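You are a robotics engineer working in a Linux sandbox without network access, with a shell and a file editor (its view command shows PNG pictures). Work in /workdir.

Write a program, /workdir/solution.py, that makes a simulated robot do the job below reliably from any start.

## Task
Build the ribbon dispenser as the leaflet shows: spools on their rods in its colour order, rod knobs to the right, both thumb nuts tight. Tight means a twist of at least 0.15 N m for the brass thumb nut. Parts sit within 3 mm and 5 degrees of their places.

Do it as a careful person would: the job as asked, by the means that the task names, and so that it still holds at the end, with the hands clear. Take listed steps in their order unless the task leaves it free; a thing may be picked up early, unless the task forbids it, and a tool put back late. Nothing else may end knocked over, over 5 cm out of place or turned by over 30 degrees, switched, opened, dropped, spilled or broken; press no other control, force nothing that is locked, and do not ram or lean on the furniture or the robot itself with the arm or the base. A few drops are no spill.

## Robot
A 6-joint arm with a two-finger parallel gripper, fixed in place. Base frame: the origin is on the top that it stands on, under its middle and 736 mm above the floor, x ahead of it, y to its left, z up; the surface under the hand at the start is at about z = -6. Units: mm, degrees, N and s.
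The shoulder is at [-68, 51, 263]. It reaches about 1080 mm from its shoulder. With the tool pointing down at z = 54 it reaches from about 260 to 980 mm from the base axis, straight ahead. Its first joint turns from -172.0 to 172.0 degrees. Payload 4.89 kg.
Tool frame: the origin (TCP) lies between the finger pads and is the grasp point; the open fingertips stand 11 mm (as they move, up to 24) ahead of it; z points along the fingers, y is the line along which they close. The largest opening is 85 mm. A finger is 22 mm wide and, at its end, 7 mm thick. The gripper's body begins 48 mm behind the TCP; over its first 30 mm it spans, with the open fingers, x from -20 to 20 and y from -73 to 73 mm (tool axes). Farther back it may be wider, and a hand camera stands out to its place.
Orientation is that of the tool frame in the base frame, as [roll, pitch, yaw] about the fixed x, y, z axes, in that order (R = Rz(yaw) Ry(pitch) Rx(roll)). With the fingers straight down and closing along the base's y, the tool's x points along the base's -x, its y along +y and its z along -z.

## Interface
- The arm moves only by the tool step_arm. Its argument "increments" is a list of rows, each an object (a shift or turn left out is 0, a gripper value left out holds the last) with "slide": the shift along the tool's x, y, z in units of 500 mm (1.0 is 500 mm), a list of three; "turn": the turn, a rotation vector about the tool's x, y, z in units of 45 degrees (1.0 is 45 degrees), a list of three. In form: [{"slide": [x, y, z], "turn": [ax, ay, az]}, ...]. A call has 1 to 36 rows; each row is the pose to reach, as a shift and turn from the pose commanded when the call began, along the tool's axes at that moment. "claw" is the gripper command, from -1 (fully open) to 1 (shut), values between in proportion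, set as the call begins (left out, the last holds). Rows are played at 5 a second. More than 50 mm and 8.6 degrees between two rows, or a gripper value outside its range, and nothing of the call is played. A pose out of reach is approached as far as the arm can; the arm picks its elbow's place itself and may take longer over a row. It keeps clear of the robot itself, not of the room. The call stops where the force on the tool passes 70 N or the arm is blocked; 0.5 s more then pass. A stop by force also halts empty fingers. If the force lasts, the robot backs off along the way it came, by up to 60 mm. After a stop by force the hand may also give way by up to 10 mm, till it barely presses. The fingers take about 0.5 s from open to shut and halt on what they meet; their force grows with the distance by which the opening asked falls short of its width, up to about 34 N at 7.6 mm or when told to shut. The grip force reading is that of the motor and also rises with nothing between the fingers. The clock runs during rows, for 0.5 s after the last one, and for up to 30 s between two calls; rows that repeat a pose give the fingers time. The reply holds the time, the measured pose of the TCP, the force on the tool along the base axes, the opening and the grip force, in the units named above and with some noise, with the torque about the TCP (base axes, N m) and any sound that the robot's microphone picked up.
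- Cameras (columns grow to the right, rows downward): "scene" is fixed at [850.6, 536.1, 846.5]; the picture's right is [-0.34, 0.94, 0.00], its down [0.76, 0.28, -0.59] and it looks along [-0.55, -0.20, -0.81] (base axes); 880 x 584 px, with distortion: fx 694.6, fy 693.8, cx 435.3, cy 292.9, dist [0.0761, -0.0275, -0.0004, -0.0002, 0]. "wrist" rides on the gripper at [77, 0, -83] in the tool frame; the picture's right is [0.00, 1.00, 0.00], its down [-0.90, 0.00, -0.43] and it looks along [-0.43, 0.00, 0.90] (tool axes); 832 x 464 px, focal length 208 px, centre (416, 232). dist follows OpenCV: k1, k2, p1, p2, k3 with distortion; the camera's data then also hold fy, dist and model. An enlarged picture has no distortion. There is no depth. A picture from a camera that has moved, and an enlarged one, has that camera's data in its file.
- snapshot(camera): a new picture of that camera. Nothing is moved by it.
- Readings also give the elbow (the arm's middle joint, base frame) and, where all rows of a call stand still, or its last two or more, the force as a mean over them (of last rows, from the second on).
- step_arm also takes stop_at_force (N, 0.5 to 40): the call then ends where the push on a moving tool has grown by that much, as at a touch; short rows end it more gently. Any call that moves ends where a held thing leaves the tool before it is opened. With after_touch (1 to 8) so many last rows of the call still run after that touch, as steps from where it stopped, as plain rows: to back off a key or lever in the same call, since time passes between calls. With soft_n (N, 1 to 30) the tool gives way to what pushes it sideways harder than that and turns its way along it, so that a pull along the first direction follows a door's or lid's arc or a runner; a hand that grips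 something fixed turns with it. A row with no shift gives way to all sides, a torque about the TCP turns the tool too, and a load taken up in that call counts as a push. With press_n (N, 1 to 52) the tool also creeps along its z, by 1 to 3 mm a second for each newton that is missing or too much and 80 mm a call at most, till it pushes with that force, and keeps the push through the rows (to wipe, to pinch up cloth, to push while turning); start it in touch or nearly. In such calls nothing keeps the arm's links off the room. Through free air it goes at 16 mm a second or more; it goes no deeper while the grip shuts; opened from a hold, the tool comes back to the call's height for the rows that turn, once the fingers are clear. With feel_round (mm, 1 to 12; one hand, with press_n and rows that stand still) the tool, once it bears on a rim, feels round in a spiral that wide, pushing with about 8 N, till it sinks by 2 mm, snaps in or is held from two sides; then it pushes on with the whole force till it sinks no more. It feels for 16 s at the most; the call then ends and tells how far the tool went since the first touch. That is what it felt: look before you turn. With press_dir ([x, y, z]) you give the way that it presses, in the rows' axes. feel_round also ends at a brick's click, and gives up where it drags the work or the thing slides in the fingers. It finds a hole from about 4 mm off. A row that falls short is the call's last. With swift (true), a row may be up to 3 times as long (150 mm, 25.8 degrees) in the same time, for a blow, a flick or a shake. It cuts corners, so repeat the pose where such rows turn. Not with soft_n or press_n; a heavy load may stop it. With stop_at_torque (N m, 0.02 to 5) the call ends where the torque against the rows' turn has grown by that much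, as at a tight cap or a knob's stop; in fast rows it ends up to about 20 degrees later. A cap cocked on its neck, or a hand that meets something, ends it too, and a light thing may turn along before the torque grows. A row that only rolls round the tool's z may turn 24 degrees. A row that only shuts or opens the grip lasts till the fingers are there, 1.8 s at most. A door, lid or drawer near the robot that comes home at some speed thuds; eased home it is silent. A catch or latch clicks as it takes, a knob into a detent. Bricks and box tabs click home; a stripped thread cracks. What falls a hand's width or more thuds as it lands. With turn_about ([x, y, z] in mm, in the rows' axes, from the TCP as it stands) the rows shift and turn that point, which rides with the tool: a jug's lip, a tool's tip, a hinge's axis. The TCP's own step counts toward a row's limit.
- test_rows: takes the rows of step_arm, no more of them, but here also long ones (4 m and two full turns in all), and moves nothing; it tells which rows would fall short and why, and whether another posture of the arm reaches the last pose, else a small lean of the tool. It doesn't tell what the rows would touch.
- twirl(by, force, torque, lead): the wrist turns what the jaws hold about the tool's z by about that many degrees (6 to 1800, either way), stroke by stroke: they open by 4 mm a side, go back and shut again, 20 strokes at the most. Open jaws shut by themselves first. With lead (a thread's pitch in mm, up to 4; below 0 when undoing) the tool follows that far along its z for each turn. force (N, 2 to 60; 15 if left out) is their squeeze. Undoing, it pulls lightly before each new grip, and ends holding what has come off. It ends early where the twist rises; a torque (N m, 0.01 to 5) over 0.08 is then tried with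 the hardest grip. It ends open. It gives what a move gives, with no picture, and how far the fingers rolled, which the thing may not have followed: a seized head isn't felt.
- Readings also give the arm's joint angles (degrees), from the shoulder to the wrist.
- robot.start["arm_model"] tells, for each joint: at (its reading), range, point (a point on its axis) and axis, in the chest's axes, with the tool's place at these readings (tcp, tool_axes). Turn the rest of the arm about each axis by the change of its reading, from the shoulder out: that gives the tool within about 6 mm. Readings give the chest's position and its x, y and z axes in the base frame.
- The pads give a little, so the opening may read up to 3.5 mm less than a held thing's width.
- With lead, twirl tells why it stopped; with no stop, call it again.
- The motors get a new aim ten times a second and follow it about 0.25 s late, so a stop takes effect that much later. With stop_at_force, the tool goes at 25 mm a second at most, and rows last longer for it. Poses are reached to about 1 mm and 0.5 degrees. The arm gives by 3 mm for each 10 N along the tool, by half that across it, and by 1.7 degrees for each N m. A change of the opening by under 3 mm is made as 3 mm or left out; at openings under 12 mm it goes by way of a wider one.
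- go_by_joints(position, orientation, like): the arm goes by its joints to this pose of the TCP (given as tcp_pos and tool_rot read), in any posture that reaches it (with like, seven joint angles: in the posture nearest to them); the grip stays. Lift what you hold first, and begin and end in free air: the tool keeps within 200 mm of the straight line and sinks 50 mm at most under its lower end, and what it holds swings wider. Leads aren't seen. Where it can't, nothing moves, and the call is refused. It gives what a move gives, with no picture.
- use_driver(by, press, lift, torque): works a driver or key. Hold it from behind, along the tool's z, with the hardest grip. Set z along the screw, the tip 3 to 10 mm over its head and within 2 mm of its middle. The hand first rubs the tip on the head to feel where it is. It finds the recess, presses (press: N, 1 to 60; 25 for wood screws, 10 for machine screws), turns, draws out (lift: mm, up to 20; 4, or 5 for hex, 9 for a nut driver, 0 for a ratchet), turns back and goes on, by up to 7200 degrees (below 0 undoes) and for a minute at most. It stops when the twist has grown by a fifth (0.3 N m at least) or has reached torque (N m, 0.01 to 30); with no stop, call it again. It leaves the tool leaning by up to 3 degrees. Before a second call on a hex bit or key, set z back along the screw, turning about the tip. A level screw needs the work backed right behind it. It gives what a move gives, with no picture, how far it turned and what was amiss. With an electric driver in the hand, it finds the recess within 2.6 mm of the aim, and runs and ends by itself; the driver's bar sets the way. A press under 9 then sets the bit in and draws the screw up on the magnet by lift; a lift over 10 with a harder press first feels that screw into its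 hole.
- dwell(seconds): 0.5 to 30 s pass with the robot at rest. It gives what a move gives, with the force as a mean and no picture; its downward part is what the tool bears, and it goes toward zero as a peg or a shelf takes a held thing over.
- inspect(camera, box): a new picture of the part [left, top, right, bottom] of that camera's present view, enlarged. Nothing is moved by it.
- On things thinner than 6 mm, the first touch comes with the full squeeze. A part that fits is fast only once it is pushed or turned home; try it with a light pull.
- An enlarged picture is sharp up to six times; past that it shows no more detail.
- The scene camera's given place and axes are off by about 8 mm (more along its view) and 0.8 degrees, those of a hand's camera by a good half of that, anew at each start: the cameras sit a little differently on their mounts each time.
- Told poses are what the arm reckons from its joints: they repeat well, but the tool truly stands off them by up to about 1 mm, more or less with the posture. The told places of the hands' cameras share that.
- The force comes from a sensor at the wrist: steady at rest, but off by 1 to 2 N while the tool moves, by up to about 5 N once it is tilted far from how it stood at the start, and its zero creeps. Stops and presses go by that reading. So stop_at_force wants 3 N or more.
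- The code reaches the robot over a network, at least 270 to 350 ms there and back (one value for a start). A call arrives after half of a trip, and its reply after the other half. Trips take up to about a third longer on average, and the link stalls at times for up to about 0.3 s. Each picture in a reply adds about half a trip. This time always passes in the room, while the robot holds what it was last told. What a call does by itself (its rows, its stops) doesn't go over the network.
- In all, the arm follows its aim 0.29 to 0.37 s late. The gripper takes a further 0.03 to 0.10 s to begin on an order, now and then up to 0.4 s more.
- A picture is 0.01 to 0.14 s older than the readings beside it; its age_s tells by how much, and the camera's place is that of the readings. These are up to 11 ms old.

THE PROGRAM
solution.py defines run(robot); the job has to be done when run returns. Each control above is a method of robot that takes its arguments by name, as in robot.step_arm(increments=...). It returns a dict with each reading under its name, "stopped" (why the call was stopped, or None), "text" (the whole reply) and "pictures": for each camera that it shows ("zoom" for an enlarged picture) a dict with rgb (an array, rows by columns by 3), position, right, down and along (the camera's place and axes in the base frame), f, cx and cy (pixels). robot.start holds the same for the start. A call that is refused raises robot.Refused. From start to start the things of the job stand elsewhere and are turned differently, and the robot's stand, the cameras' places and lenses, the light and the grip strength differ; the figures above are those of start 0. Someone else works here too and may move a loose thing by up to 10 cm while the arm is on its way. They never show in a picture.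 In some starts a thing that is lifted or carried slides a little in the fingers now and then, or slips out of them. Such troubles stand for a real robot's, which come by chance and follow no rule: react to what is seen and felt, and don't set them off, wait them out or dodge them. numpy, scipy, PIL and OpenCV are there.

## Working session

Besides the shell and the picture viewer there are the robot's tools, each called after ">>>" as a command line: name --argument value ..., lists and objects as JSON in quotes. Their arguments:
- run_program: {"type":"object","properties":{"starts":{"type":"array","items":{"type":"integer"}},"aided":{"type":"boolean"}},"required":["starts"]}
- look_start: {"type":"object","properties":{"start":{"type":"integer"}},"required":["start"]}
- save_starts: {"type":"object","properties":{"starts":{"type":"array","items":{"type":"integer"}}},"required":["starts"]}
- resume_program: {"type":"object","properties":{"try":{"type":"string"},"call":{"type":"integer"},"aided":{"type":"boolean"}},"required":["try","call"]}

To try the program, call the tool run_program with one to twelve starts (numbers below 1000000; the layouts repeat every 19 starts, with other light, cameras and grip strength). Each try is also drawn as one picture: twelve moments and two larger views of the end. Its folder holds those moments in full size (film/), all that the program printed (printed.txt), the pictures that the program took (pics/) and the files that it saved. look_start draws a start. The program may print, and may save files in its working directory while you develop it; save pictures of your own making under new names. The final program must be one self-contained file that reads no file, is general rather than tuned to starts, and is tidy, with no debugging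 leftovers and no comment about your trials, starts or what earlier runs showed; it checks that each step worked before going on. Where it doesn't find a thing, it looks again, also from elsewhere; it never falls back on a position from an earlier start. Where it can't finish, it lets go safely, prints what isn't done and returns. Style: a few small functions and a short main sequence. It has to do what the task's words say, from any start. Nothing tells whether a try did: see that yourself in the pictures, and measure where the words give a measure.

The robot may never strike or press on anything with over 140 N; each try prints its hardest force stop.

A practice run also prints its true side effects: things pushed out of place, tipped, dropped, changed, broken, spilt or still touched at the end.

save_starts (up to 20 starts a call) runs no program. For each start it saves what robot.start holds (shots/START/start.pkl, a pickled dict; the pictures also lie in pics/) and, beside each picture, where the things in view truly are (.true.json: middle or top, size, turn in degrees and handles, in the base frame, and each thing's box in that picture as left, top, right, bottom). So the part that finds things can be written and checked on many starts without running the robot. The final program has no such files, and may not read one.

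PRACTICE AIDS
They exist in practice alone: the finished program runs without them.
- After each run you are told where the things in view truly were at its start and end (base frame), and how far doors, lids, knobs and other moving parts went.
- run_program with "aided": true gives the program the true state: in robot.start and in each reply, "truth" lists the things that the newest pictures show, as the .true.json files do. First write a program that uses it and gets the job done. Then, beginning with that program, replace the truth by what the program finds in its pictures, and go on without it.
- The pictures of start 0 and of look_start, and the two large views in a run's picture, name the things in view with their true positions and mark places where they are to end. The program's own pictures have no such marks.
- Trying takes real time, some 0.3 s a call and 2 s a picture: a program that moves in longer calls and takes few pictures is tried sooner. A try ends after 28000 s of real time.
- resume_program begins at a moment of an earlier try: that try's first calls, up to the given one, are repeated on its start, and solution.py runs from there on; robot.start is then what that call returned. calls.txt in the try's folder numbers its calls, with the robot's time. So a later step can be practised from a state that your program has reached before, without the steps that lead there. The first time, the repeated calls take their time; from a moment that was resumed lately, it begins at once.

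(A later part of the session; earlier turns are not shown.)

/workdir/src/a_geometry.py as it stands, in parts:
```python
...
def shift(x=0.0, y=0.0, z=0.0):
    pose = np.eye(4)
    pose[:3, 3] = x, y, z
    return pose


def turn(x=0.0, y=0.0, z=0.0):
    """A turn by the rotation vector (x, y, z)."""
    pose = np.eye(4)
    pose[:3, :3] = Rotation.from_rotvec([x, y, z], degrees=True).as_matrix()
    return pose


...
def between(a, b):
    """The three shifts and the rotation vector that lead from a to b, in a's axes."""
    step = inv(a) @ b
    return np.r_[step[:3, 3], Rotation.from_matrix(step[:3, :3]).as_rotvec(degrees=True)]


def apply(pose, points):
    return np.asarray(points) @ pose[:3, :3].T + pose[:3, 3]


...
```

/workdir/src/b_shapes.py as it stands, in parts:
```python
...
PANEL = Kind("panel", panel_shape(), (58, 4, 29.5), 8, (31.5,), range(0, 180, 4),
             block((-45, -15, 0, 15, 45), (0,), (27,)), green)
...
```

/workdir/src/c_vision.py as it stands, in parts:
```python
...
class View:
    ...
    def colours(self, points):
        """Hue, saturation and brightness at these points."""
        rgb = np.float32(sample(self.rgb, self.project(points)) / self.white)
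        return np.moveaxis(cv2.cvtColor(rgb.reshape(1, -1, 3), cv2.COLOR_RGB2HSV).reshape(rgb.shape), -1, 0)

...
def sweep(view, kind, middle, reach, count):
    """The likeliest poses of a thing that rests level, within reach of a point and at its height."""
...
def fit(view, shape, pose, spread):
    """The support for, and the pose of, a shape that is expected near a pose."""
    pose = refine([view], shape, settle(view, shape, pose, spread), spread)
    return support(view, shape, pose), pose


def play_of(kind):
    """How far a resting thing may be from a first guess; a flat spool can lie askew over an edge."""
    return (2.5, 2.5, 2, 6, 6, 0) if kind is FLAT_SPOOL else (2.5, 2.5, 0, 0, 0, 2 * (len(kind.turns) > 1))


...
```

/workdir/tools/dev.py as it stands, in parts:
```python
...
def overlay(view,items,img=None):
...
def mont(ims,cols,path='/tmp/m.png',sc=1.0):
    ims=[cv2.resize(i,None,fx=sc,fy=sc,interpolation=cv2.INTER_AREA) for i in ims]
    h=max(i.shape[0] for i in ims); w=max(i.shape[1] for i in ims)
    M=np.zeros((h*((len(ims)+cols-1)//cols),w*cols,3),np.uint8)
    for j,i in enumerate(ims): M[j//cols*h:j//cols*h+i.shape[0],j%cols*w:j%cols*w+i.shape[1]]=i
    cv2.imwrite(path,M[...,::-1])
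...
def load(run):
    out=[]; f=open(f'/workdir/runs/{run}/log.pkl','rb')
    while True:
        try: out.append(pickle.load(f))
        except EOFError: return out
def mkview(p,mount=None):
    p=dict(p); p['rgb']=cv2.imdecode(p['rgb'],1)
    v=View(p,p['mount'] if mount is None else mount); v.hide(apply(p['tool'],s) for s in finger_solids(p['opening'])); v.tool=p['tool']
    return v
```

```bash
cd /workdir && ls && ls src tools runs | head -100 && cat src/a_geometry.py src/b_shapes.py
```

```text
pics
runs
shots
solution.py
src
start0
tools
runs:
002_start1
003_start1
004_start1
005_start1
006_start1
007_start1
008_start1
009_start1
010_start1
011_start1
012_start1
013_start1
014_start1
015_start1
015_start11
015_start12
015_start16
015_start18
015_start5
015_start8
015_start9
016_start11
016_start13
016_start15
016_start16
016_start18
016_start2
016_start3
016_start5

src:
a_geometry.py
b_shapes.py
c_vision.py
d_arm.py
x_debug.py

tools:
dev.py
explib.py
mont.py
pr.sh
vis0.py
"""Builds the ribbon dispenser as its leaflet shows.

Parts are found by matching their edges in pictures. Poses are 4 x 4 matrices in the robot's base
frame (mm, degrees). The dispenser's own frame lies under the middle of its base, with x to the
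right and y to the back.
"""
import itertools
from collections import namedtuple

import cv2
import numpy as np
from numpy.linalg import inv, norm
from scipy.optimize import least_squares
from scipy.spatial.transform import Rotation


# ---------------------------------------------------------------- poses

def shift(x=0.0, y=0.0, z=0.0):
    pose = np.eye(4)
    pose[:3, 3] = x, y, z
    return pose


def turn(x=0.0, y=0.0, z=0.0):
    """A turn by the rotation vector (x, y, z)."""
    pose = np.eye(4)
    pose[:3, :3] = Rotation.from_rotvec([x, y, z], degrees=True).as_matrix()
    return pose


def offset(six):
    """The pose, or poses, of three shifts and a rotation vector."""
    six = np.asarray(six, float)
    pose = np.tile(np.eye(4), six.shape[:-1] + (1, 1))
    pose[..., :3, :3] = Rotation.from_rotvec(six[..., 3:], degrees=True).as_matrix()
    pose[..., :3, 3] = six[..., :3]
    return pose


def between(a, b):
    """The three shifts and the rotation vector that lead from a to b, in a's axes."""
    step = inv(a) @ b
    return np.r_[step[:3, 3], Rotation.from_matrix(step[:3, :3]).as_rotvec(degrees=True)]


def apply(pose, points):
    return np.asarray(points) @ pose[:3, :3].T + pose[:3, 3]


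def unit(vectors):
    return vectors / (norm(vectors, axis=-1, keepdims=True) + 1e-9)


def wrap(angle):
    return (angle + 180) % 360 - 180


def bearing(vector):
    return np.degrees(np.arctan2(vector[1], vector[0]))


# ---------------------------------------------------------------- shapes
# A shape is a table of points on edges: place, direction, the normals of the two faces that meet
# there and, for the outline of a round shaft, its signed radius.

def edge(a, b, face=(0, 0, 1), other=(0, 0, 1), radius=0.0):
    a, b = np.array(a, float), np.array(b, float)
    count = max(1, round(norm(b - a) / 4))
    return np.array([np.r_[a + (b - a) * (i + 0.5) / count, unit(b - a), face, other, radius]
                     for i in range(count)])


def outline(corners, z, up=1, sides=False):
    """A closed line, counter-clockwise, on a face that looks up or down."""
    rows = []
    for a, b in zip(corners, np.roll(corners, -1, 0)):
        other = unit(np.array([b[1] - a[1], a[0] - b[0], 0])) if sides else (0, 0, up)
        rows.append(edge((*a, z), (*b, z), (0, 0, up), other))
    return np.vstack(rows)


def prism(corners, low, high):
    return np.vstack([outline(corners, high, 1, True), outline(corners, low, -1, True)])


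def circle(radius, x=0.0, y=0.0):
    angles = np.linspace(0, 2 * np.pi, 8 + 4 * int(radius / 3), endpoint=False)
    return np.c_[np.cos(angles), np.sin(angles)] * radius / np.cos(angles[1] / 2) + (x, y)


def rectangle(length, width, x=0.0, y=0.0):
    return np.array([(-1, -1), (1, -1), (1, 1), (-1, 1)]) * (length / 2, width / 2) + (x, y)


def moved(shape, pose):
    turned = (shape[:, 3:12].reshape(-1, 3) @ pose[:3, :3].T).reshape(-1, 9)
    return np.c_[apply(pose, shape[:, :3]), turned, shape[:, 12]]


def block(xs, ys, zs):
    return np.array(list(itertools.product(xs, ys, zs)), float)


def base_shape():
    slots = [outline(rectangle(9.3, 81.7, x, 17), 21.2) for x in (-40.5, 40.5)]
    collars = [outline(circle(7, x, -70), 30) for x in (-50, 50)]
    return np.vstack([outline(rectangle(149.7, 180), 21.2), *slots, *collars])


def panel_shape():
    half = [(58, 14), (58, 49), (48, 59), (38.5, 59), (35.5, 56), (35.5, 40), (24.5, 40), (24.5, 56), (21.5, 59)]
    profile = np.array(half + [(-x, z) for x, z in half[::-1]]) - (0, 29.5)
    ridges = [edge((x, -4, z), (x, 4, z)) for x, z in profile if z > 15]
    return np.vstack([moved(prism(profile, -4, 4), turn(x=90)), *ridges * 3])


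def spool_shape():
    rings = [outline(circle(r), 11.5 * up, up) for r in (23.7, 11, 6.3) for up in (1, -1)]
    return np.vstack([prism(circle(26), -11, 11), *rings])


def rod_shape():
    both = (0, 0, 1), (0, 0, -1)
    shaft = [edge((-42, 0, 0), (56, 0, 0), *both, radius) for radius in (5, -5)]
    knob = [edge((-64, 0, 0), (-48, 0, 0), *both, radius) for radius in (8.3, -8.3)]
    ends = np.vstack([prism(circle(8.1), -66.4, -45.9), *[outline(circle(2.3), 67, 1, True)] * 3])
    return np.vstack([*shaft, *knob * 3, moved(ends, turn(y=90))])


def bar_shape():
    holes = [outline(circle(4, x), 4.5) for x in (-50, 50)]
    return np.vstack([outline(rectangle(127.2, 19.3), 4.5), *holes * 2])


def nut_shape():
    return np.vstack([outline(circle(radius), 7.5) for radius in (12.4, 3.05, 3.05)])


# ---------------------------------------------------------------- the kit
# Colour tests take hue, saturation and brightness at a kind's spots, for one pose or many.

RIBBONS = {"red": (0, 0.64), "yellow": (49, 0.65), "teal": (188, 0.61),
           "blue": (225, 0.62), "purple": (263, 0.46), "pink": (329, 0.33)}


def any_colour(hue, saturation, brightness):
    return brightness.min(-1) > 0


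def coloured(hue, saturation, brightness):
    return (saturation > 0.15).mean(-1) > 0.7


def green(hue, saturation, brightness):
    return ((abs(hue - 155) < 30) & (saturation > 0.12) & (saturation < 0.5)).mean(-1) > 0.8


def steel(hue, saturation, brightness):
    return (saturation < np.where(hue < 180, 0.2, 0.35)).mean(-1) > 0.7


def steel_with_knob(hue, saturation, brightness):
    knob, beside = np.median(brightness[..., :6], -1), np.median(brightness[..., 6:12], -1)
    return steel(hue, saturation, brightness) & (knob < 0.75 * beside)


# half: half its size; width: between the fingers; heights: of its middle, where it rests;
# turns: the turns about the upright at which it looks different.
Kind = namedtuple("Kind", "name shape half width heights turns spots looks")
Part = namedtuple("Part", "name kind pose")

BASE = Kind("base", base_shape(), (75, 90, 22), None, (0,), range(0, 360, 4),
            block((0,), (0,), (22,)), any_colour)
PANEL = Kind("panel", panel_shape(), (58, 4, 29.5), 8, (31.5,), range(0, 180, 4),
             block((-45, -15, 0, 15, 45), (0,), (27,)), green)
FLAT_SPOOL = Kind("spool", spool_shape(), (26, 26, 11), 52, (11,), (0,),
                  block((-12, 12), (-12, 12), (11,)), coloured)
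SPOOL = Kind("spool", moved(spool_shape(), turn(y=90)), (11, 26, 26), 52, (26,), range(0, 180, 10),
             block((-5, 5), (-8, 0, 8), (22,)), coloured)
ROD = Kind("rod", rod_shape(), (67, 8.5, 8.5), 17, (17,), range(0, 360, 4),
           np.vstack([block((-62, -56, -50), (-5, 5), (3,)), block((-75, -60, -45), (-16, 16), (0,)),
                      block(range(-35, 60, 12), (0,), (2,))]), steel_with_knob)
BAR = Kind("bar", bar_shape(), (64, 10, 4.5), 20, (16.5,), range(0, 180, 4),
           block((-36, -12, 12, 36), (-5, 5), (4.5,)), steel)
NUT = Kind("nut", nut_shape(), (13, 13, 7.5), 25.7, (7.5,), (0,),
           block((0,), (0,), (7.5,)), any_colour)
```

```bash
cd /workdir && cat src/c_vision.py src/d_arm.py src/x_debug.py
```

```text
# ---------------------------------------------------------------- seeing

def blur(image, sigma):
    return cv2.GaussianBlur(image, (0, 0), sigma)


def sample(image, pixels):
    """The image's values at an array of (column, row) places."""
    places = np.float32(pixels).reshape(-1, pixels.shape[-2], 2)
    values = cv2.remap(image, places, None, cv2.INTER_LINEAR)
    return values.reshape(pixels.shape[:-1] + image.shape[2:])


def edge_field(rgb):
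    """Per pixel, the cosine and sine of twice the angle of a sharp edge's normal, else zeros."""
    image = blur(np.float32(rgb), 0.8)
    gx, gy = (cv2.Scharr(image, cv2.CV_32F, *order, scale=1 / 32) for order in ((1, 0), (0, 1)))
    field = np.dstack([(gx * gx - gy * gy).sum(2), (2 * gx * gy).sum(2)])
    power, near = norm(field, axis=2), np.ones((5, 5), np.uint8)
    grain = (1.2 + 0.012 * image.mean(2)) ** 2
    return field / (cv2.dilate(power, near) + 4 * cv2.erode(power, near) + grain)[..., None]


def doubled(normal):
    return np.stack([normal[..., 0] ** 2 - normal[..., 1] ** 2, 2 * normal[..., 0] * normal[..., 1]], -1)


def across(direction):
    return unit(np.stack([-direction[..., 1], direction[..., 0]], -1))


class View:
    """A picture with its camera."""

    def __init__(self, picture, mount=np.eye(4), white=np.ones(3)):
        self.rgb, self.focal, self.white = picture["rgb"], picture["f"], white
        self.centre = np.array([picture["cx"], picture["cy"]]) - 0.5
        self.told = shift(*picture["position"])
        axes = np.column_stack([picture["right"], picture["down"], picture["along"]])
        self.told[:3, :3] = Rotation.from_matrix(axes).as_matrix()
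        self.pose = self.told @ mount
        self.field = edge_field(self.rgb)
        self.clear = np.pad(np.ones(np.subtract(self.rgb.shape[:2], 8), np.uint8), 4)

    def project(self, points):
        local = (points - self.pose[:3, 3]) @ self.pose[:3, :3]
        return self.centre + self.focal * local[..., :2] / np.maximum(local[..., 2:], 1)

    def scale(self, points):
        """Pixels per millimetre at these points."""
        return self.focal / np.maximum((points - self.pose[:3, 3]) @ self.pose[:3, 2], 1)

    def shows(self, points):
        return sample(self.clear, self.project(points)) > 0

    def colours(self, points):
        """Hue, saturation and brightness at these points."""
        rgb = np.float32(sample(self.rgb, self.project(points)) / self.white)
        return np.moveaxis(cv2.cvtColor(rgb.reshape(1, -1, 3), cv2.COLOR_RGB2HSV).reshape(rgb.shape), -1, 0)

    def hide(self, solids):
        for corners in solids:
            hull = cv2.convexHull(np.int32(self.project(corners)))
            cv2.fillConvexPoly(self.clear, hull, 0)
        self.field *= self.clear[..., None]

    def facing(self, shape, pose):
        """The rows of a shape that show from here, with the outlines of shafts put in place."""
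        rays = unit(apply(inv(pose), self.pose[:3, 3]) - shape[:, :3])
        shape = shape.copy()
        shape[:, :3] += shape[:, 12:] * unit(np.cross(shape[:, 3:6], rays))
        front = np.maximum((shape[:, 6:9] * rays).sum(1), (shape[:, 9:12] * rays).sum(1)) > 0.1
        return shape[front & self.shows(apply(pose, shape[:, :3]))]

    def draw(self, shape, poses):
        """The pixels of a shape's points in one or many poses, and the edges' normals there."""
        axes = np.swapaxes(poses[..., :3, :3], -1, -2)
        points = shape[:, :3] @ axes + poses[..., None, :3, 3]
        pixels = self.project(points)
        return pixels, across(self.project(points + 0.1 * shape[:, 3:6] @ axes) - pixels)

    def match(self, shape, pose, reach):
        """For each row, the pixel of a like edge within reach (mm), its normal, and whether there is one."""
        pixels, normals = self.draw(shape, pose)
        span = np.maximum(reach * self.scale(apply(pose, shape[:, :3])), 1.2)[:, None]

        def likeness(steps):
            places = pixels[:, None] + steps[..., None] * normals[:, None]
            return (sample(self.field, places) * doubled(normals)[:, None]).sum(2)

        line = np.linspace(-1, 1, 41)
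        best = (likeness(span * line) * (1 - 0.5 * line ** 2)).argmax(1)
        steps = span * line[best, None] + 2 * line
        weights = likeness(steps)
        found = weights[:, 20] > 0.3
        weights = np.maximum(weights - 0.6 * weights[:, 20:21], 1e-6)
        step = (steps * weights).sum(1) / weights.sum(1)
        return pixels + step[:, None] * normals, normals, found & (abs(step) < span[:, 0])


def sweep(view, kind, middle, reach, count):
    """The likeliest poses of a thing that rests level, within reach of a point and at its height."""
    shape = kind.shape[(abs(kind.shape[:, 5]) < 0.3) & (kind.shape[:, [8, 11]].max(1) > 0.5)]
    shape[:, :2] += shape[:, 12:] * across(shape[:, 3:5])
    shape = shape[np.linspace(0, len(shape) - 1, min(len(shape), 70)).astype(int)]
    margin, cells = int(norm(shape[:, :2], axis=1).max() / 2) + 2, reach + 1
    line = np.arange(-reach - 2 * margin, reach + 2 * margin + 1.0)
    ground = np.dstack([*np.meshgrid(line, line), np.zeros((len(line),) * 2)]) + middle
    levels, fields = np.round(shape[:, 2] / 4), {}
    for level in set(levels):
        pixels = view.project(ground + (0, 0, shape[levels == level, 2].mean()))
        field = edge_field(sample(view.rgb, pixels)) * sample(view.clear, pixels)[..., None]
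        fields[level] = cv2.split(blur(field, 1.5)[::2, ::2])
    places = ground[::2, ::2][margin:margin + cells, margin:margin + cells]
    best, best_turn = np.zeros((cells, cells), np.float32), np.zeros((cells, cells))
    for angle in kind.turns:
        turned, score = moved(shape, turn(z=angle)), np.zeros_like(best)
        corners = np.round(turned[:, :2] / 2).astype(int) + margin
        for (column, row), level, weights in zip(corners, levels, doubled(across(turned[:, 3:5]))):
            for field, weight in zip(fields[level], weights / len(shape)):
                cv2.scaleAdd(field[row:row + cells, column:column + cells], weight, score, score)
        better = score > np.maximum(best, 0.06)
        if better.any():
            better[better] = kind.looks(*view.colours(places[better][:, None] + apply(turn(z=angle), kind.spots)))
        best[better], best_turn[better] = score[better], angle
    peaks = (best == cv2.dilate(best, np.ones((9, 9)))) & (best > 0)
    order = np.argsort(-best[peaks])[:count]
    return [shift(*place) @ turn(z=angle) for place, angle in zip(places[peaks][order], best_turn[peaks][order])]


def settle(view, shape, pose, spread):
    """The pose that best covers edges, by random search; spread is in the axes of the pose."""
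    shape = view.facing(shape, pose)
    if len(shape) < 8:
        return pose
    random, scale = np.random.default_rng(0), view.scale(pose[:3, 3])
    steps = random.normal(size=(1500, 6)) * spread
    for softness in (1.5, 1.0, 0.7, 0.5, 0.3):
        pixels, normals = view.draw(shape, pose @ offset(steps))
        score = (sample(blur(view.field, softness * scale), pixels) * doubled(normals)).sum((1, 2))
        best = steps[np.argsort(-score)[:20]]
        jitter = 0.6 * best.std(0) + 0.02 * np.array(spread)
        steps = np.vstack([best, best[random.integers(0, 10, 400)] + random.normal(size=(400, 6)) * jitter])
    return pose @ offset(best[0])


def refine(views, shape, pose, spread, reaches=(1.5, 0.8), mount_spread=(0,) * 6):
    """Least-squares fit of a pose, and of the camera's mount if that is given a spread, to edges."""
    spreads = np.r_[spread, mount_spread]
    free, cameras = spreads > 0, [view.pose for view in views]

    def assume(values):
        steps = np.zeros(12)
        steps[free] = values * spreads[free]
        for view, camera in zip(views, cameras):
            view.pose = camera @ offset(steps[6:])
        return pose @ offset(steps[:6])

    def misses(values, matches, reach):
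        placed = assume(values)
        gaps = [((view.project(apply(placed, points)) - pixels) * normals).sum(1) / view.scale(apply(placed, points))
                for view, points, pixels, normals in matches]
        gaps = np.concatenate(gaps) * 4 / reach
        return np.r_[0.4 * np.sign(gaps) * np.sqrt(np.log1p(gaps ** 2)), values]

    values = np.zeros(free.sum())
    for reach in reaches:
        placed, matches = assume(values), []
        for view in views:
            rows = view.facing(shape, placed)
            if len(rows):
                pixels, normals, found = view.match(rows, placed, reach)
                matches.append((view, rows[found, :3], pixels[found], normals[found]))
        if matches:
            values = least_squares(misses, values, args=(matches, reach), max_nfev=20).x
    return assume(values)


def support(view, shape, pose):
    """The share of a shape's edges that the picture shows where they should be."""
    rows = view.facing(shape, pose)
    if len(rows) < 0.2 * len(shape):
        return 0.0
    return view.match(rows, pose, 0.7)[2].mean()


def fit(view, shape, pose, spread):
    """The support for, and the pose of, a shape that is expected near a pose."""
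    pose = refine([view], shape, settle(view, shape, pose, spread), spread)
    return support(view, shape, pose), pose


def play_of(kind):
    """How far a resting thing may be from a first guess; a flat spool can lie askew over an edge."""
    return (2.5, 2.5, 2, 6, 6, 0) if kind is FLAT_SPOOL else (2.5, 2.5, 0, 0, 0, 2 * (len(kind.turns) > 1))


def name_of(view, kind, pose):
    if kind.name != "spool":
        return kind.name
    hue, saturation, _ = view.colours(apply(pose, kind.spots))
    return min(RIBBONS, key=lambda name: np.median(np.hypot(wrap(hue - RIBBONS[name][0]),
                                                            80 * (saturation - RIBBONS[name][1]))))


def find(view, kind, middle, reach, spread=None):
    """All things of a kind within reach of a point and at its height, with their support, best first."""
    fits = [fit(view, kind.shape, pose, spread or play_of(kind)) for pose in sweep(view, kind, middle, reach, 7)]
    found = []
    for share, pose in sorted(fits, key=lambda entry: -entry[0]):
        alone = all(norm(pose[:3, 3] - other.pose[:3, 3]) > 22 for _, other in found)
        if share > 0.6 and alone and kind.looks(*view.colours(apply(pose, kind.spots))):
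            found.append((share, Part(name_of(view, kind, pose), kind, pose)))
    return found


# ---------------------------------------------------------------- the arm

FIRST_AXIS, WRIST_OFFSET = np.array([60.0, 0.0]), 134.0


class Trouble(Exception):
    """A step has not worked."""


def pointing(heading, lean=0.0):
    """Fingers down, camera towards heading; a positive lean tips the hand away from the camera's side."""
    return turn(z=heading) @ turn(x=180) @ turn(y=lean)


def fingertip(opening):
    """How far the fingertips stand ahead of the TCP."""
    return np.sqrt(57.15 ** 2 - (opening / 2 - 6) ** 2) - 33


def finger_solids(opening):
    """The corners of the pads, fingers and links, in the tool frame."""
    half, tip = opening / 2, fingertip(opening)
    pad = block((-11, 11), (half, half + 7.5), (tip - 38, tip))
    finger = block((-8, 8), (half, half + 14), (tip - 48, tip - 9))
    links = np.vstack([block((-19.5, 19.5), (half, half + 31), (tip - 56, tip - 38)),
                       block((-19.5, 19.5), (6, 45 + half * 0.65), (-85,))])
    return [solid * (1, side, 1) for solid in (pad, finger, links) for side in (1, -1)]


def homeward(point):
    """The heading at which the last joint stands in the middle of its range."""
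    outward = point[:2] - FIRST_AXIS
    return bearing(outward) + 180 - np.degrees(np.arcsin(WRIST_OFFSET / max(norm(outward), WRIST_OFFSET)))


def heading_and_tilt(pose):
    """A tool pose's heading, counted from where the last joint is centred, and its tilt as a rotation vector."""
    axis = np.cross((0, 0, -1), pose[:3, 2])
    tilt = unit(axis) * np.degrees(np.arctan2(norm(axis), -pose[2, 2]))
    home = homeward(pose[:3, 3])
    return np.r_[home + wrap(bearing((turn(*-tilt) @ pose)[:, 0]) - home), tilt]


def line_of_poses(start, goal, step):
    a, b = (np.r_[pose[:3, 3], heading_and_tilt(pose)] for pose in (start, goal))
    count = int(max(norm(b[:3] - a[:3]) / step, (abs(b[3] - a[3]) + norm(b[4:] - a[4:])) / 8.4)) + 1
    return [shift(*p[:3]) @ turn(*p[4:]) @ pointing(p[3]) for p in np.linspace(a, b, count + 1)[1:]]


class Arm:
    """Moves to poses given in the base frame and takes pictures with the hand's camera."""

    def __init__(self, robot):
        self.robot, self.reply = robot, robot.start
        self.aim = self.pose
        self.lens = View(robot.start["pictures"]["wrist"])
        self.camera, self.mount = inv(self.pose) @ self.lens.told, np.eye(4)

    @property
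    def pose(self):
        pose = shift(*self.reply["tcp_pos"])
        pose[:3, :3] = Rotation.from_euler("xyz", self.reply["tool_rot"], degrees=True).as_matrix()
        return pose

    @property
    def opening(self):
        return self.reply["opening"]

    def play(self, steps, opening=None, **options):
        """Plays shifts and turns from the present aim; tells whether something stopped them."""
        if opening is not None:
            options["claw"] = 1 - 2 * opening / 85
        rows = [{"slide": (step[:3] / 500).tolist(), "turn": (step[3:] / 45).tolist()} for step in steps]
        self.reply = self.robot.step_arm(increments=rows, **options)
        short = "out of reach" in self.reply["text"]
        self.aim = self.pose if short or self.reply["stopped"] else self.aim @ offset(steps[-1])
        if short:
            raise Trouble(self.reply["text"][self.reply["text"].index("out of reach"):])
        return bool(self.reply["stopped"])

    def go(self, *goals, step=45.0, rest=0, **options):
        """Goes through goals on straight lines; tells whether something stopped it."""
        poses = line_of_poses(self.aim, goals[0], step)
        for corner, goal in zip(goals, goals[1:]):
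            poses += [corner] + line_of_poses(corner, goal, step)
        poses += poses[-1:] * rest
        while poses:
            steps = [between(self.aim, pose) for pose in poses[:36]]
            steps = list(itertools.takewhile(lambda step: norm(step[3:]) < 170, steps))
            if self.play(steps, **options):
                return True
            poses = poses[len(steps):]
        return False

    def look(self, middle, reach):
        """An enlarged picture of what lies within reach of a point."""
        self.lens.pose = self.pose @ self.camera @ self.mount
        corners = self.lens.project(middle + np.c_[circle(reach), np.zeros(len(circle(reach)))])
        size = np.array(self.lens.rgb.shape[1::-1])
        low = np.clip(corners.min(0), 0, size - 80)
        high = np.clip(corners.max(0), low + 80, size)
        reply = self.robot.inspect(camera="wrist", box=[int(value) for value in (*low, *high)])
        view = View(reply["pictures"]["zoom"], self.mount)
        view.hide(apply(self.pose, solid) for solid in finger_solids(self.opening))
        return view


# ---- debug
import pickle
LOG=[]
_look=Arm.look
def _dlook(self,*a,**k):
    _insp=self.robot.inspect
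    got={}
    class R:
        def __getattr__(s,n): return getattr(rb,n)
        def inspect(s,**kw):
            got['r']=rb.inspect(**kw); return got['r']
    rb=self.robot; self.robot=R()
    try: v=_look(self,*a,**k)
    finally: self.robot=rb
    p=dict(got['r']['pictures']['zoom']); p.update(tool=self.pose,opening=self.opening,mount=self.mount,truth=got['r'].get('truth'))
    p['rgb']=cv2.imencode('.png',p['rgb'])[1]
    v.number=len(LOG); LOG.append(p)
    with open('log.pkl','ab') as f: pickle.dump(p,f)
    return v
Arm.look=_dlook
np.set_printoptions(suppress=True,precision=2,linewidth=200)
```

```bash
cd /workdir && cat tools/dev.py; echo ------; cat /tmp/t3.py; echo ------; cat /tmp/run.py; echo -----; cat tools/mont.py; cat tools/pr.sh
```

```text
import glob,json,pickle,time,sys,os
for f in sorted(glob.glob('/workdir/src/[a-w]_*.py')): exec(compile(open(f).read(),f,'exec'))
np.set_printoptions(suppress=True,precision=2,linewidth=170)
def overlay(view,items,img=None):
    im=view.rgb.copy() if img is None else img
    if img is None: im[view.clear==0]=im[view.clear==0]//2+np.uint8([60,0,60])
    for shape,pose in items:
        rows=view.facing(shape,pose)
        if not len(rows): continue
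        px,_=view.draw(rows,pose); ok=view.match(rows,pose,0.7)[2]
        for p,o in zip(px,ok): cv2.circle(im,tuple(np.int32(p*16)),16,(0,255,0) if o else (255,0,0),-1,cv2.LINE_AA,4)
    return im
def mont(ims,cols,path='/tmp/m.png',sc=1.0):
    ims=[cv2.resize(i,None,fx=sc,fy=sc,interpolation=cv2.INTER_AREA) for i in ims]
    h=max(i.shape[0] for i in ims); w=max(i.shape[1] for i in ims)
    M=np.zeros((h*((len(ims)+cols-1)//cols),w*cols,3),np.uint8)
    for j,i in enumerate(ims): M[j//cols*h:j//cols*h+i.shape[0],j%cols*w:j%cols*w+i.shape[1]]=i
    cv2.imwrite(path,M[...,::-1])
def true_frame(s):
    th=[x for c in ('scene','wrist') for x in json.load(open(f'/workdir/shots/{s}/pics/000_{c}.true.json'))['things']]
    bar=[x for x in th if 'guide bar' in x['name']][0]; pan=[x for x in th if 'panel' in x['name']][0]
    return shift(*bar['centre'][:2],bar['foot_top_z'][0]-12)@turn(z=pan['yaw'])@shift(-255,-55,0)
def load(run):
    out=[]; f=open(f'/workdir/runs/{run}/log.pkl','rb')
    while True:
        try: out.append(pickle.load(f))
        except EOFError: return out
def mkview(p,mount=None):
    p=dict(p); p['rgb']=cv2.imdecode(p['rgb'],1)
    v=View(p,p['mount'] if mount is None else mount); v.hide(apply(p['tool'],s) for s in finger_solids(p['opening'])); v.tool=p['tool']
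    return v
------
exec(open('/workdir/tools/dev.py').read())
CAL=pickle.load(open('/tmp/cal.pkl','rb')); ims=[]
for s in (2,3,5,11,13,15,16,18):
    L=load(f'016_start{s}'); m,T=CAL[s]; T=T@shift(z=0.8); V=[mkview(p,m) for p in L[:8]]
    px=np.vstack([v.rgb[::8,::8].reshape(-1,3) for v in V[5:6]]).astype(float); px=px[(px.max(1)<250)&(px.min(1)>60)]
    white=np.median(px/px.mean(1,keepdims=True),0); out={}; t=time.time()
    for v,(x,y) in zip(V[5:8],((-190,-40),(0,-100),(190,-40))):
        v.white=white
        for k in (PANEL,FLAT_SPOOL,ROD,BAR,NUT):
            for u,p in find(v,k,apply(T,(x,y,k.heights[0])),180):
                d=between(T,p.pose); out.setdefault(p.name,[]).append(f'{u:.2f}({d[0]:.0f},{d[1]:.0f}'+(f',{d[5]:.0f})' if len(k.turns)>1 else ')'))
    print(s,f'{time.time()-t:.1f}',*[k+' '+' '.join(o) for k,o in out.items()])
------
def run(robot):
    arm=Arm(robot); B=base_shape()
    h,w=robot.start['pictures']['scene']['rgb'].shape[:2]
    v=View(robot.inspect(camera='scene',box=[0,0,w,h])['pictures']['zoom'])
    q=sweep(v,B,shift(400,0,0),600,range(0,360,4),1)[0]
    q=settle(v,B,q,(5,5,6,0,0,2))
    c=q[:3,3]+(0,0,22); home=homeward(c)
    def gaze(p,head,lean,d,x=65): return shift(*p)@pointing(head,lean)@shift(-x,0,83-d)
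    first=gaze(c,home-90,0,210)
    arm.go(shift(z=380-arm.aim[2,3])@arm.aim, shift(z=380-first[2,3])@first)
    for dh,lean in ((-90,0),(-90,35),(0,0),(90,35),(90,0)):
        arm.go(gaze(c,home+dh,lean,200,40-lean*.6),rest=2); arm.look(c,130)
    yaw=bearing(q[:,0])
    for x,y in ((-190,-40),(0,-100),(190,-40)):
        p=apply(q,(x,y,20)); arm.go(gaze(p,homeward(p),15,320,10),rest=2); arm.look(p,170)
    seen=set()
    for t in sorted(robot.start['truth'],key=lambda t:-apply(inv(q),t['centre'])[0]):
        n=t['name']; p=np.array(t['centre'],float)
        if n in seen: continue
        seen.add(n)
        if 'panel' in n: g=shift(*p+(0,0,29))@pointing(yaw+270); o=30; r=75; p=p+(0,0,20)
        elif 'rod' in n: g=shift(*p)@turn(z=yaw+90)@shift(-57)@pointing(0,20)@shift(z=-15); o=32; r=85
        elif 'bar' in n: g=shift(*p+(0,0,18))@pointing(yaw+270); o=34; r=80
        elif 'nut' in n: g=shift(*p+(0,0,22))@pointing(homeward(p)); o=45; r=40
        elif n.split()[0] in ('teal','yellow','pink'): g=shift(*p+(0,0,15))@pointing(homeward(p),45); o=72; r=55
        else: continue
        arm.go(shift(z=max(0,130-arm.aim[2,3]))@arm.aim,shift(z=130-g[2,3])@g,shift(z=60)@g,opening=o,rest=2); arm.look(p,r)
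-----
import sys
from PIL import Image
out=sys.argv[1]; cols=int(sys.argv[2]); fs=sys.argv[3:]
sc=1.0
if fs[0].replace('.','').isdigit(): sc=float(fs[0]); fs=fs[1:]
ims=[Image.open(f).convert('RGB') for f in fs]
ims=[i.resize((int(i.width*sc),int(i.height*sc)),Image.LANCZOS) for i in ims]
w=max(i.width for i in ims); h=max(i.height for i in ims)
W=Image.new('RGB',(w*cols,h*((len(ims)+cols-1)//cols)))
for j,i in enumerate(ims): W.paste(i,((j%cols)*w,(j//cols)*h))
W.save(out)
#!/bin/bash
cd /workdir; d=${1:-$(ls -d runs/* | tail -1)}; echo $d; cat $d/printed.txt | sed 's/ T \[[^]]*\]//; s/the force on the tool changed by as much as was asked; the commanded pose now lies on the row.s line, as far along as the tool got//; s/.mean force: [^]]*].//' | grep -v -e ^shot -e '  fix'; ls $d/pics/*.png | xargs -n1 basename | tr '\n' ' '
```

View /workdir/start0/pics/000_scene.png

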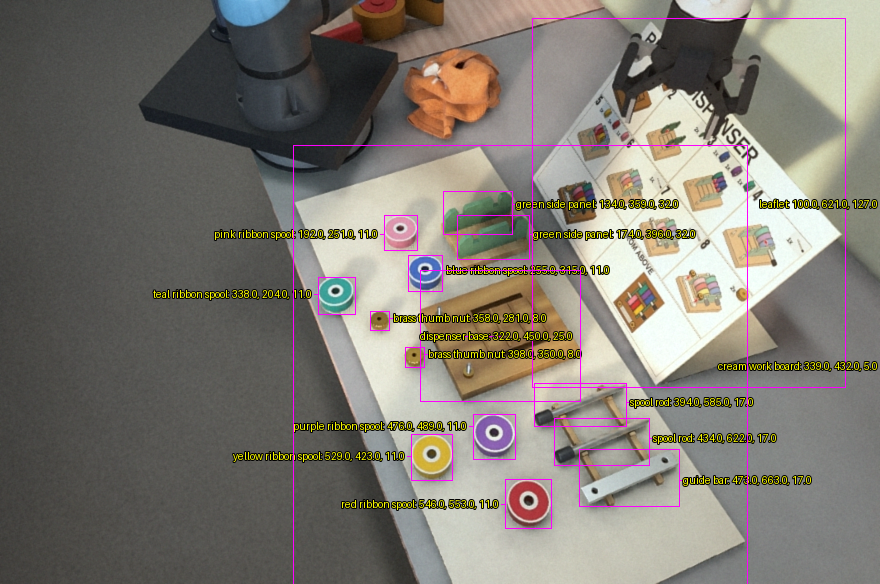

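```bash
cd /workdir && cat tools/explib.py; ls pics | head -50; ls runs/014_start1 runs/013_start1 runs/012_start1
```

```text
import numpy as np, time, pickle
from scipy.spatial.transform import Rotation as Rot
np.set_printoptions(suppress=True,precision=2)
def pose(r):
    return np.array(r['tcp_pos'],float), Rot.from_euler('xyz',r['tool_rot'],degrees=True).as_matrix()
def Rz(a): return Rot.from_euler('z',a,degrees=True).as_matrix()
def Ry(a): return Rot.from_euler('y',a,degrees=True).as_matrix()
DOWN=np.diag([1.,-1,-1])
class Arm:
    def __init__(s,robot):
        s.r=robot; s.last=robot.start; s.p,s.R=pose(s.last); s.log=[]
        s.O=np.array([269.8,469.0,4.2]); s.W=Rz(48.0)
    def w(s,*p): return s.O+s.W@np.array(p,float)
    def ori(s,head,lean=0): return s.W@Rz(head)@DOWN@Ry(lean)
    def rep(s,tag=''):
        p1,R1=pose(s.last); r=s.last
        extra=[l for l in r['text'].split('\n') if l.split(':')[0] not in ('time','tcp_pos','tool_rot','ft_force','ft_torque','opening','finger_force','joint angles','elbow','chest position','chest axes',"joints allow a turn about the tool's z of")]
        print(tag,'at',s.W.T@(p1-s.O),'err',s.W.T@(p1-s.p),s.W.T@np.degrees(Rot.from_matrix(R1@s.R.T).as_rotvec()),'F',s.W.T@r['ft_force'],'T',s.W.T@r['ft_torque'],'op',r['opening'],r['finger_force'],bool(r["stopped"]),"t",r['time'],extra)
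    def move(s,p=None,R=None,step=40,ang=8,hold=0,op=None,tag='',**kw):
        p0,R0=s.p,s.R
        if p is None: p=p0
        if R is None: R=R0
        if op is not None: kw['claw']=1-2*op/85
        d=R0.T@(np.array(p)-p0); rv=np.degrees(Rot.from_matrix(R0.T@R).as_rotvec())
        n=int(max(1,np.ceil(np.linalg.norm(d)/step),np.ceil(np.linalg.norm(rv)/ang)))
        rows=[{'slide':list(d*k/n/500),'turn':list(rv*k/n/45)} for k in list(range(1,n+1))+[n]*hold]
        s.last=s.r.step_arm(increments=rows,**kw)
        s.p,s.R=np.array(p),R
        s.rep(tag+f' n{n}+{hold}')
        assert 'out of reach' not in s.last['text']
        if s.last['stopped'] or 'press_n' in kw or 'soft_n' in kw: s.p,s.R=pose(s.last)
        return s.last
    def shot(s,box=None,cam='wrist'):
        r=s.r.snapshot(camera=cam) if box is None else s.r.inspect(camera=cam,box=box)
        p=dict(list(r['pictures'].values())[0]); p['pose']=pose(s.last); p['truth']=r.get('truth'); s.log.append(p)
        print('shot',len(s.log)-1); return r
    def truth(s,name,cam='scene',box=None):
        r=s.shot(box,cam)
        for x in r.get('truth') or []:
            if name in x['name'] and np.abs((s.W.T@(x['centre']-s.O))[:2]).max()<130 and 'board' not in x['name']: print('   TRUE',x['name'],s.W.T@(x['centre']-s.O),x['yaw'],x['tilt'],np.array(x['foot_top_z'])-s.O[2])
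    def save(s): pickle.dump(s.log,open('log.pkl','wb'))
    def fine(s,p,R,**kw):
        s.move(p,R,hold=2,**kw)
        for i in range(3):
            p1,R1=pose(s.last)
            if np.abs(p1-p).max()<.35: break
            s.move(s.p+0.8*(p-p1),R,hold=1,tag='  fix')
def tip(o): return np.sqrt(57.15**2-(o/2-6)**2)-33
def Rx(a): return Rot.from_euler('x',a,degrees=True).as_matrix()
def spool(a,xy,X,Y,head=90,spot=(-180,-150),lean=0):
    B=[250,200,600,430]
    R=a.ori(head,45); off=np.array([-11,0,tip(52)])
    c=a.w(*xy,3); p=c-R@off
    a.move(p+[0,0,90],R,op=72); a.move(p+[0,0,30]); a.move(p,hold=1,step=10)
    a.move(op=0,hold=1,tag='close')
    a.move(p+[0,0,70])
    inh=R.T@(a.w(*xy,11)-p); R2=a.ori(90,-45)
    p2=a.w(*spot,26)-R2@inh
    a.move(p2+[0,0,50],R2); a.truth('ribbon',box=B)
    a.move(p2+[0,0,6]);a.move(p2-[0,0,4],step=1,stop_at_force=4,tag='stand')
    a.move(op=66,hold=1)
    a.move(a.p+[0,0,45])
    R3=a.ori(90,0); off=np.array([0,0,tip(52)-5])
    p3=a.w(spot[0],spot[1]-2.3,26)-R3@off
    a.move(p3+[0,0,45],R3,hold=1); a.fine(p3,R3,step=15); a.move(op=0,hold=1,tag='close')
    a.move(p3+[0,0,90])
    R4=a.ori(180,0)@Rx(lean); p4=a.w(X,Y,48)-R4@off
    a.move(p4+[0,0,70],R4); a.fine(p4+[0,0,56],R4)
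    a.move(p4-[0,0,4],step=2.5,stop_at_force=4,tag='place'); a.shot([370,230,570,390],'scene')
    a.move(op=57,hold=1); a.move(a.p-R4[:,2]*60,step=10); a.truth('ribbon',box=[370,230,570,390])
runs/012_start1:
calls.txt
film
film.png
log.pkl
pics
printed.txt
solution.py

runs/013_start1:
calls.txt
film
film.png
log.pkl
pics
printed.txt
solution.py

runs/014_start1:
calls.txt
film
film.png
log.pkl
pics
printed.txt
solution.py
```

```bash
cd /workdir && cat > /tmp/t4.py <<'E'
exec(open('/workdir/tools/dev.py').read())
CAL=pickle.load(open('/tmp/cal.pkl','rb')); ims=[]
for s in (2,3,5,11):
    L=load(f'016_start{s}'); m,T=CAL[s]; T=T@shift(z=0.8); v=mkview(L[5],m)
    c=sweep(v,PANEL,apply(T,(-190,-40,31.5)),180,7)
    print(s,[between(T,p)[[0,1,5]].round() for p in c])
    fs=[fit(v,PANEL.shape,T@shift(x,60,31.5)@turn(z=90),play_of(PANEL)) for x in (-200,-145)]
    print([(u,between(T,p)) for u,p in fs]); print(v.colours(apply(fs[0][1],PANEL.spots)))
    im=overlay(v,[(PANEL.shape,p) for u,p in fs]); ims.append(im)
mont(ims,2)
E
python3 /tmp/t4.py
```

```text
2 [array([-201.,   57.,   93.]), array([-145.,   58.,   93.])]
[(np.float64(0.5348837209302325), array([-199.55,   58.6 ,   31.5 ,    0.  ,    0.  ,   90.43])), (np.float64(0.5), array([-145.02,   59.8 ,   31.5 ,    0.  ,    0.  ,   90.28]))]
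[[144.   145.71 148.8  146.   146.47]
 [  0.28   0.26   0.26   0.26   0.28]
 [ 72.    81.    96.   114.   123.  ]]
3 [array([-199.,   59.,   89.]), array([-145.,   60.,   93.]), array([-200.,   47.,   89.]), array([-146.,   46.,   89.])]
[(np.float64(0.5584415584415584), array([-199.8 ,   60.12,   31.5 ,    0.  ,    0.  ,   90.22])), (np.float64(0.551948051948052), array([-145.11,   60.42,   31.5 ,    0.  ,    0.  ,   90.44]))]
[[151.3  151.43 144.   146.4  147.1 ]
 [  0.28   0.26   0.24   0.25   0.27]
 [ 82.    80.    85.    99.   113.  ]]
5 []
[(np.float64(0.5988372093023255), array([-200.53,   63.18,   31.5 ,    0.  ,    0.  ,   89.93])), (np.float64(0.5872093023255814), array([-145.46,   63.12,   31.5 ,    0.  ,    0.  ,   90.05]))]
[[126.   120.   122.   124.5  126.98]
 [  0.23   0.23   0.22   0.23   0.23]
 [ 87.    94.   137.   176.   189.  ]]
11 []
[(np.float64(0.5), array([-199.51,   59.47,   31.5 ,    0.  ,    0.  ,   89.98])), (np.float64(0.5511363636363636), array([-144.93,   59.7 ,   31.5 ,    0.  ,    0.  ,   90.25]))]
[[109.71 107.03 107.69 109.23 112.31]
 [  0.25   0.25   0.23   0.22   0.22]
 [140.   149.   169.   178.   177.  ]]
```

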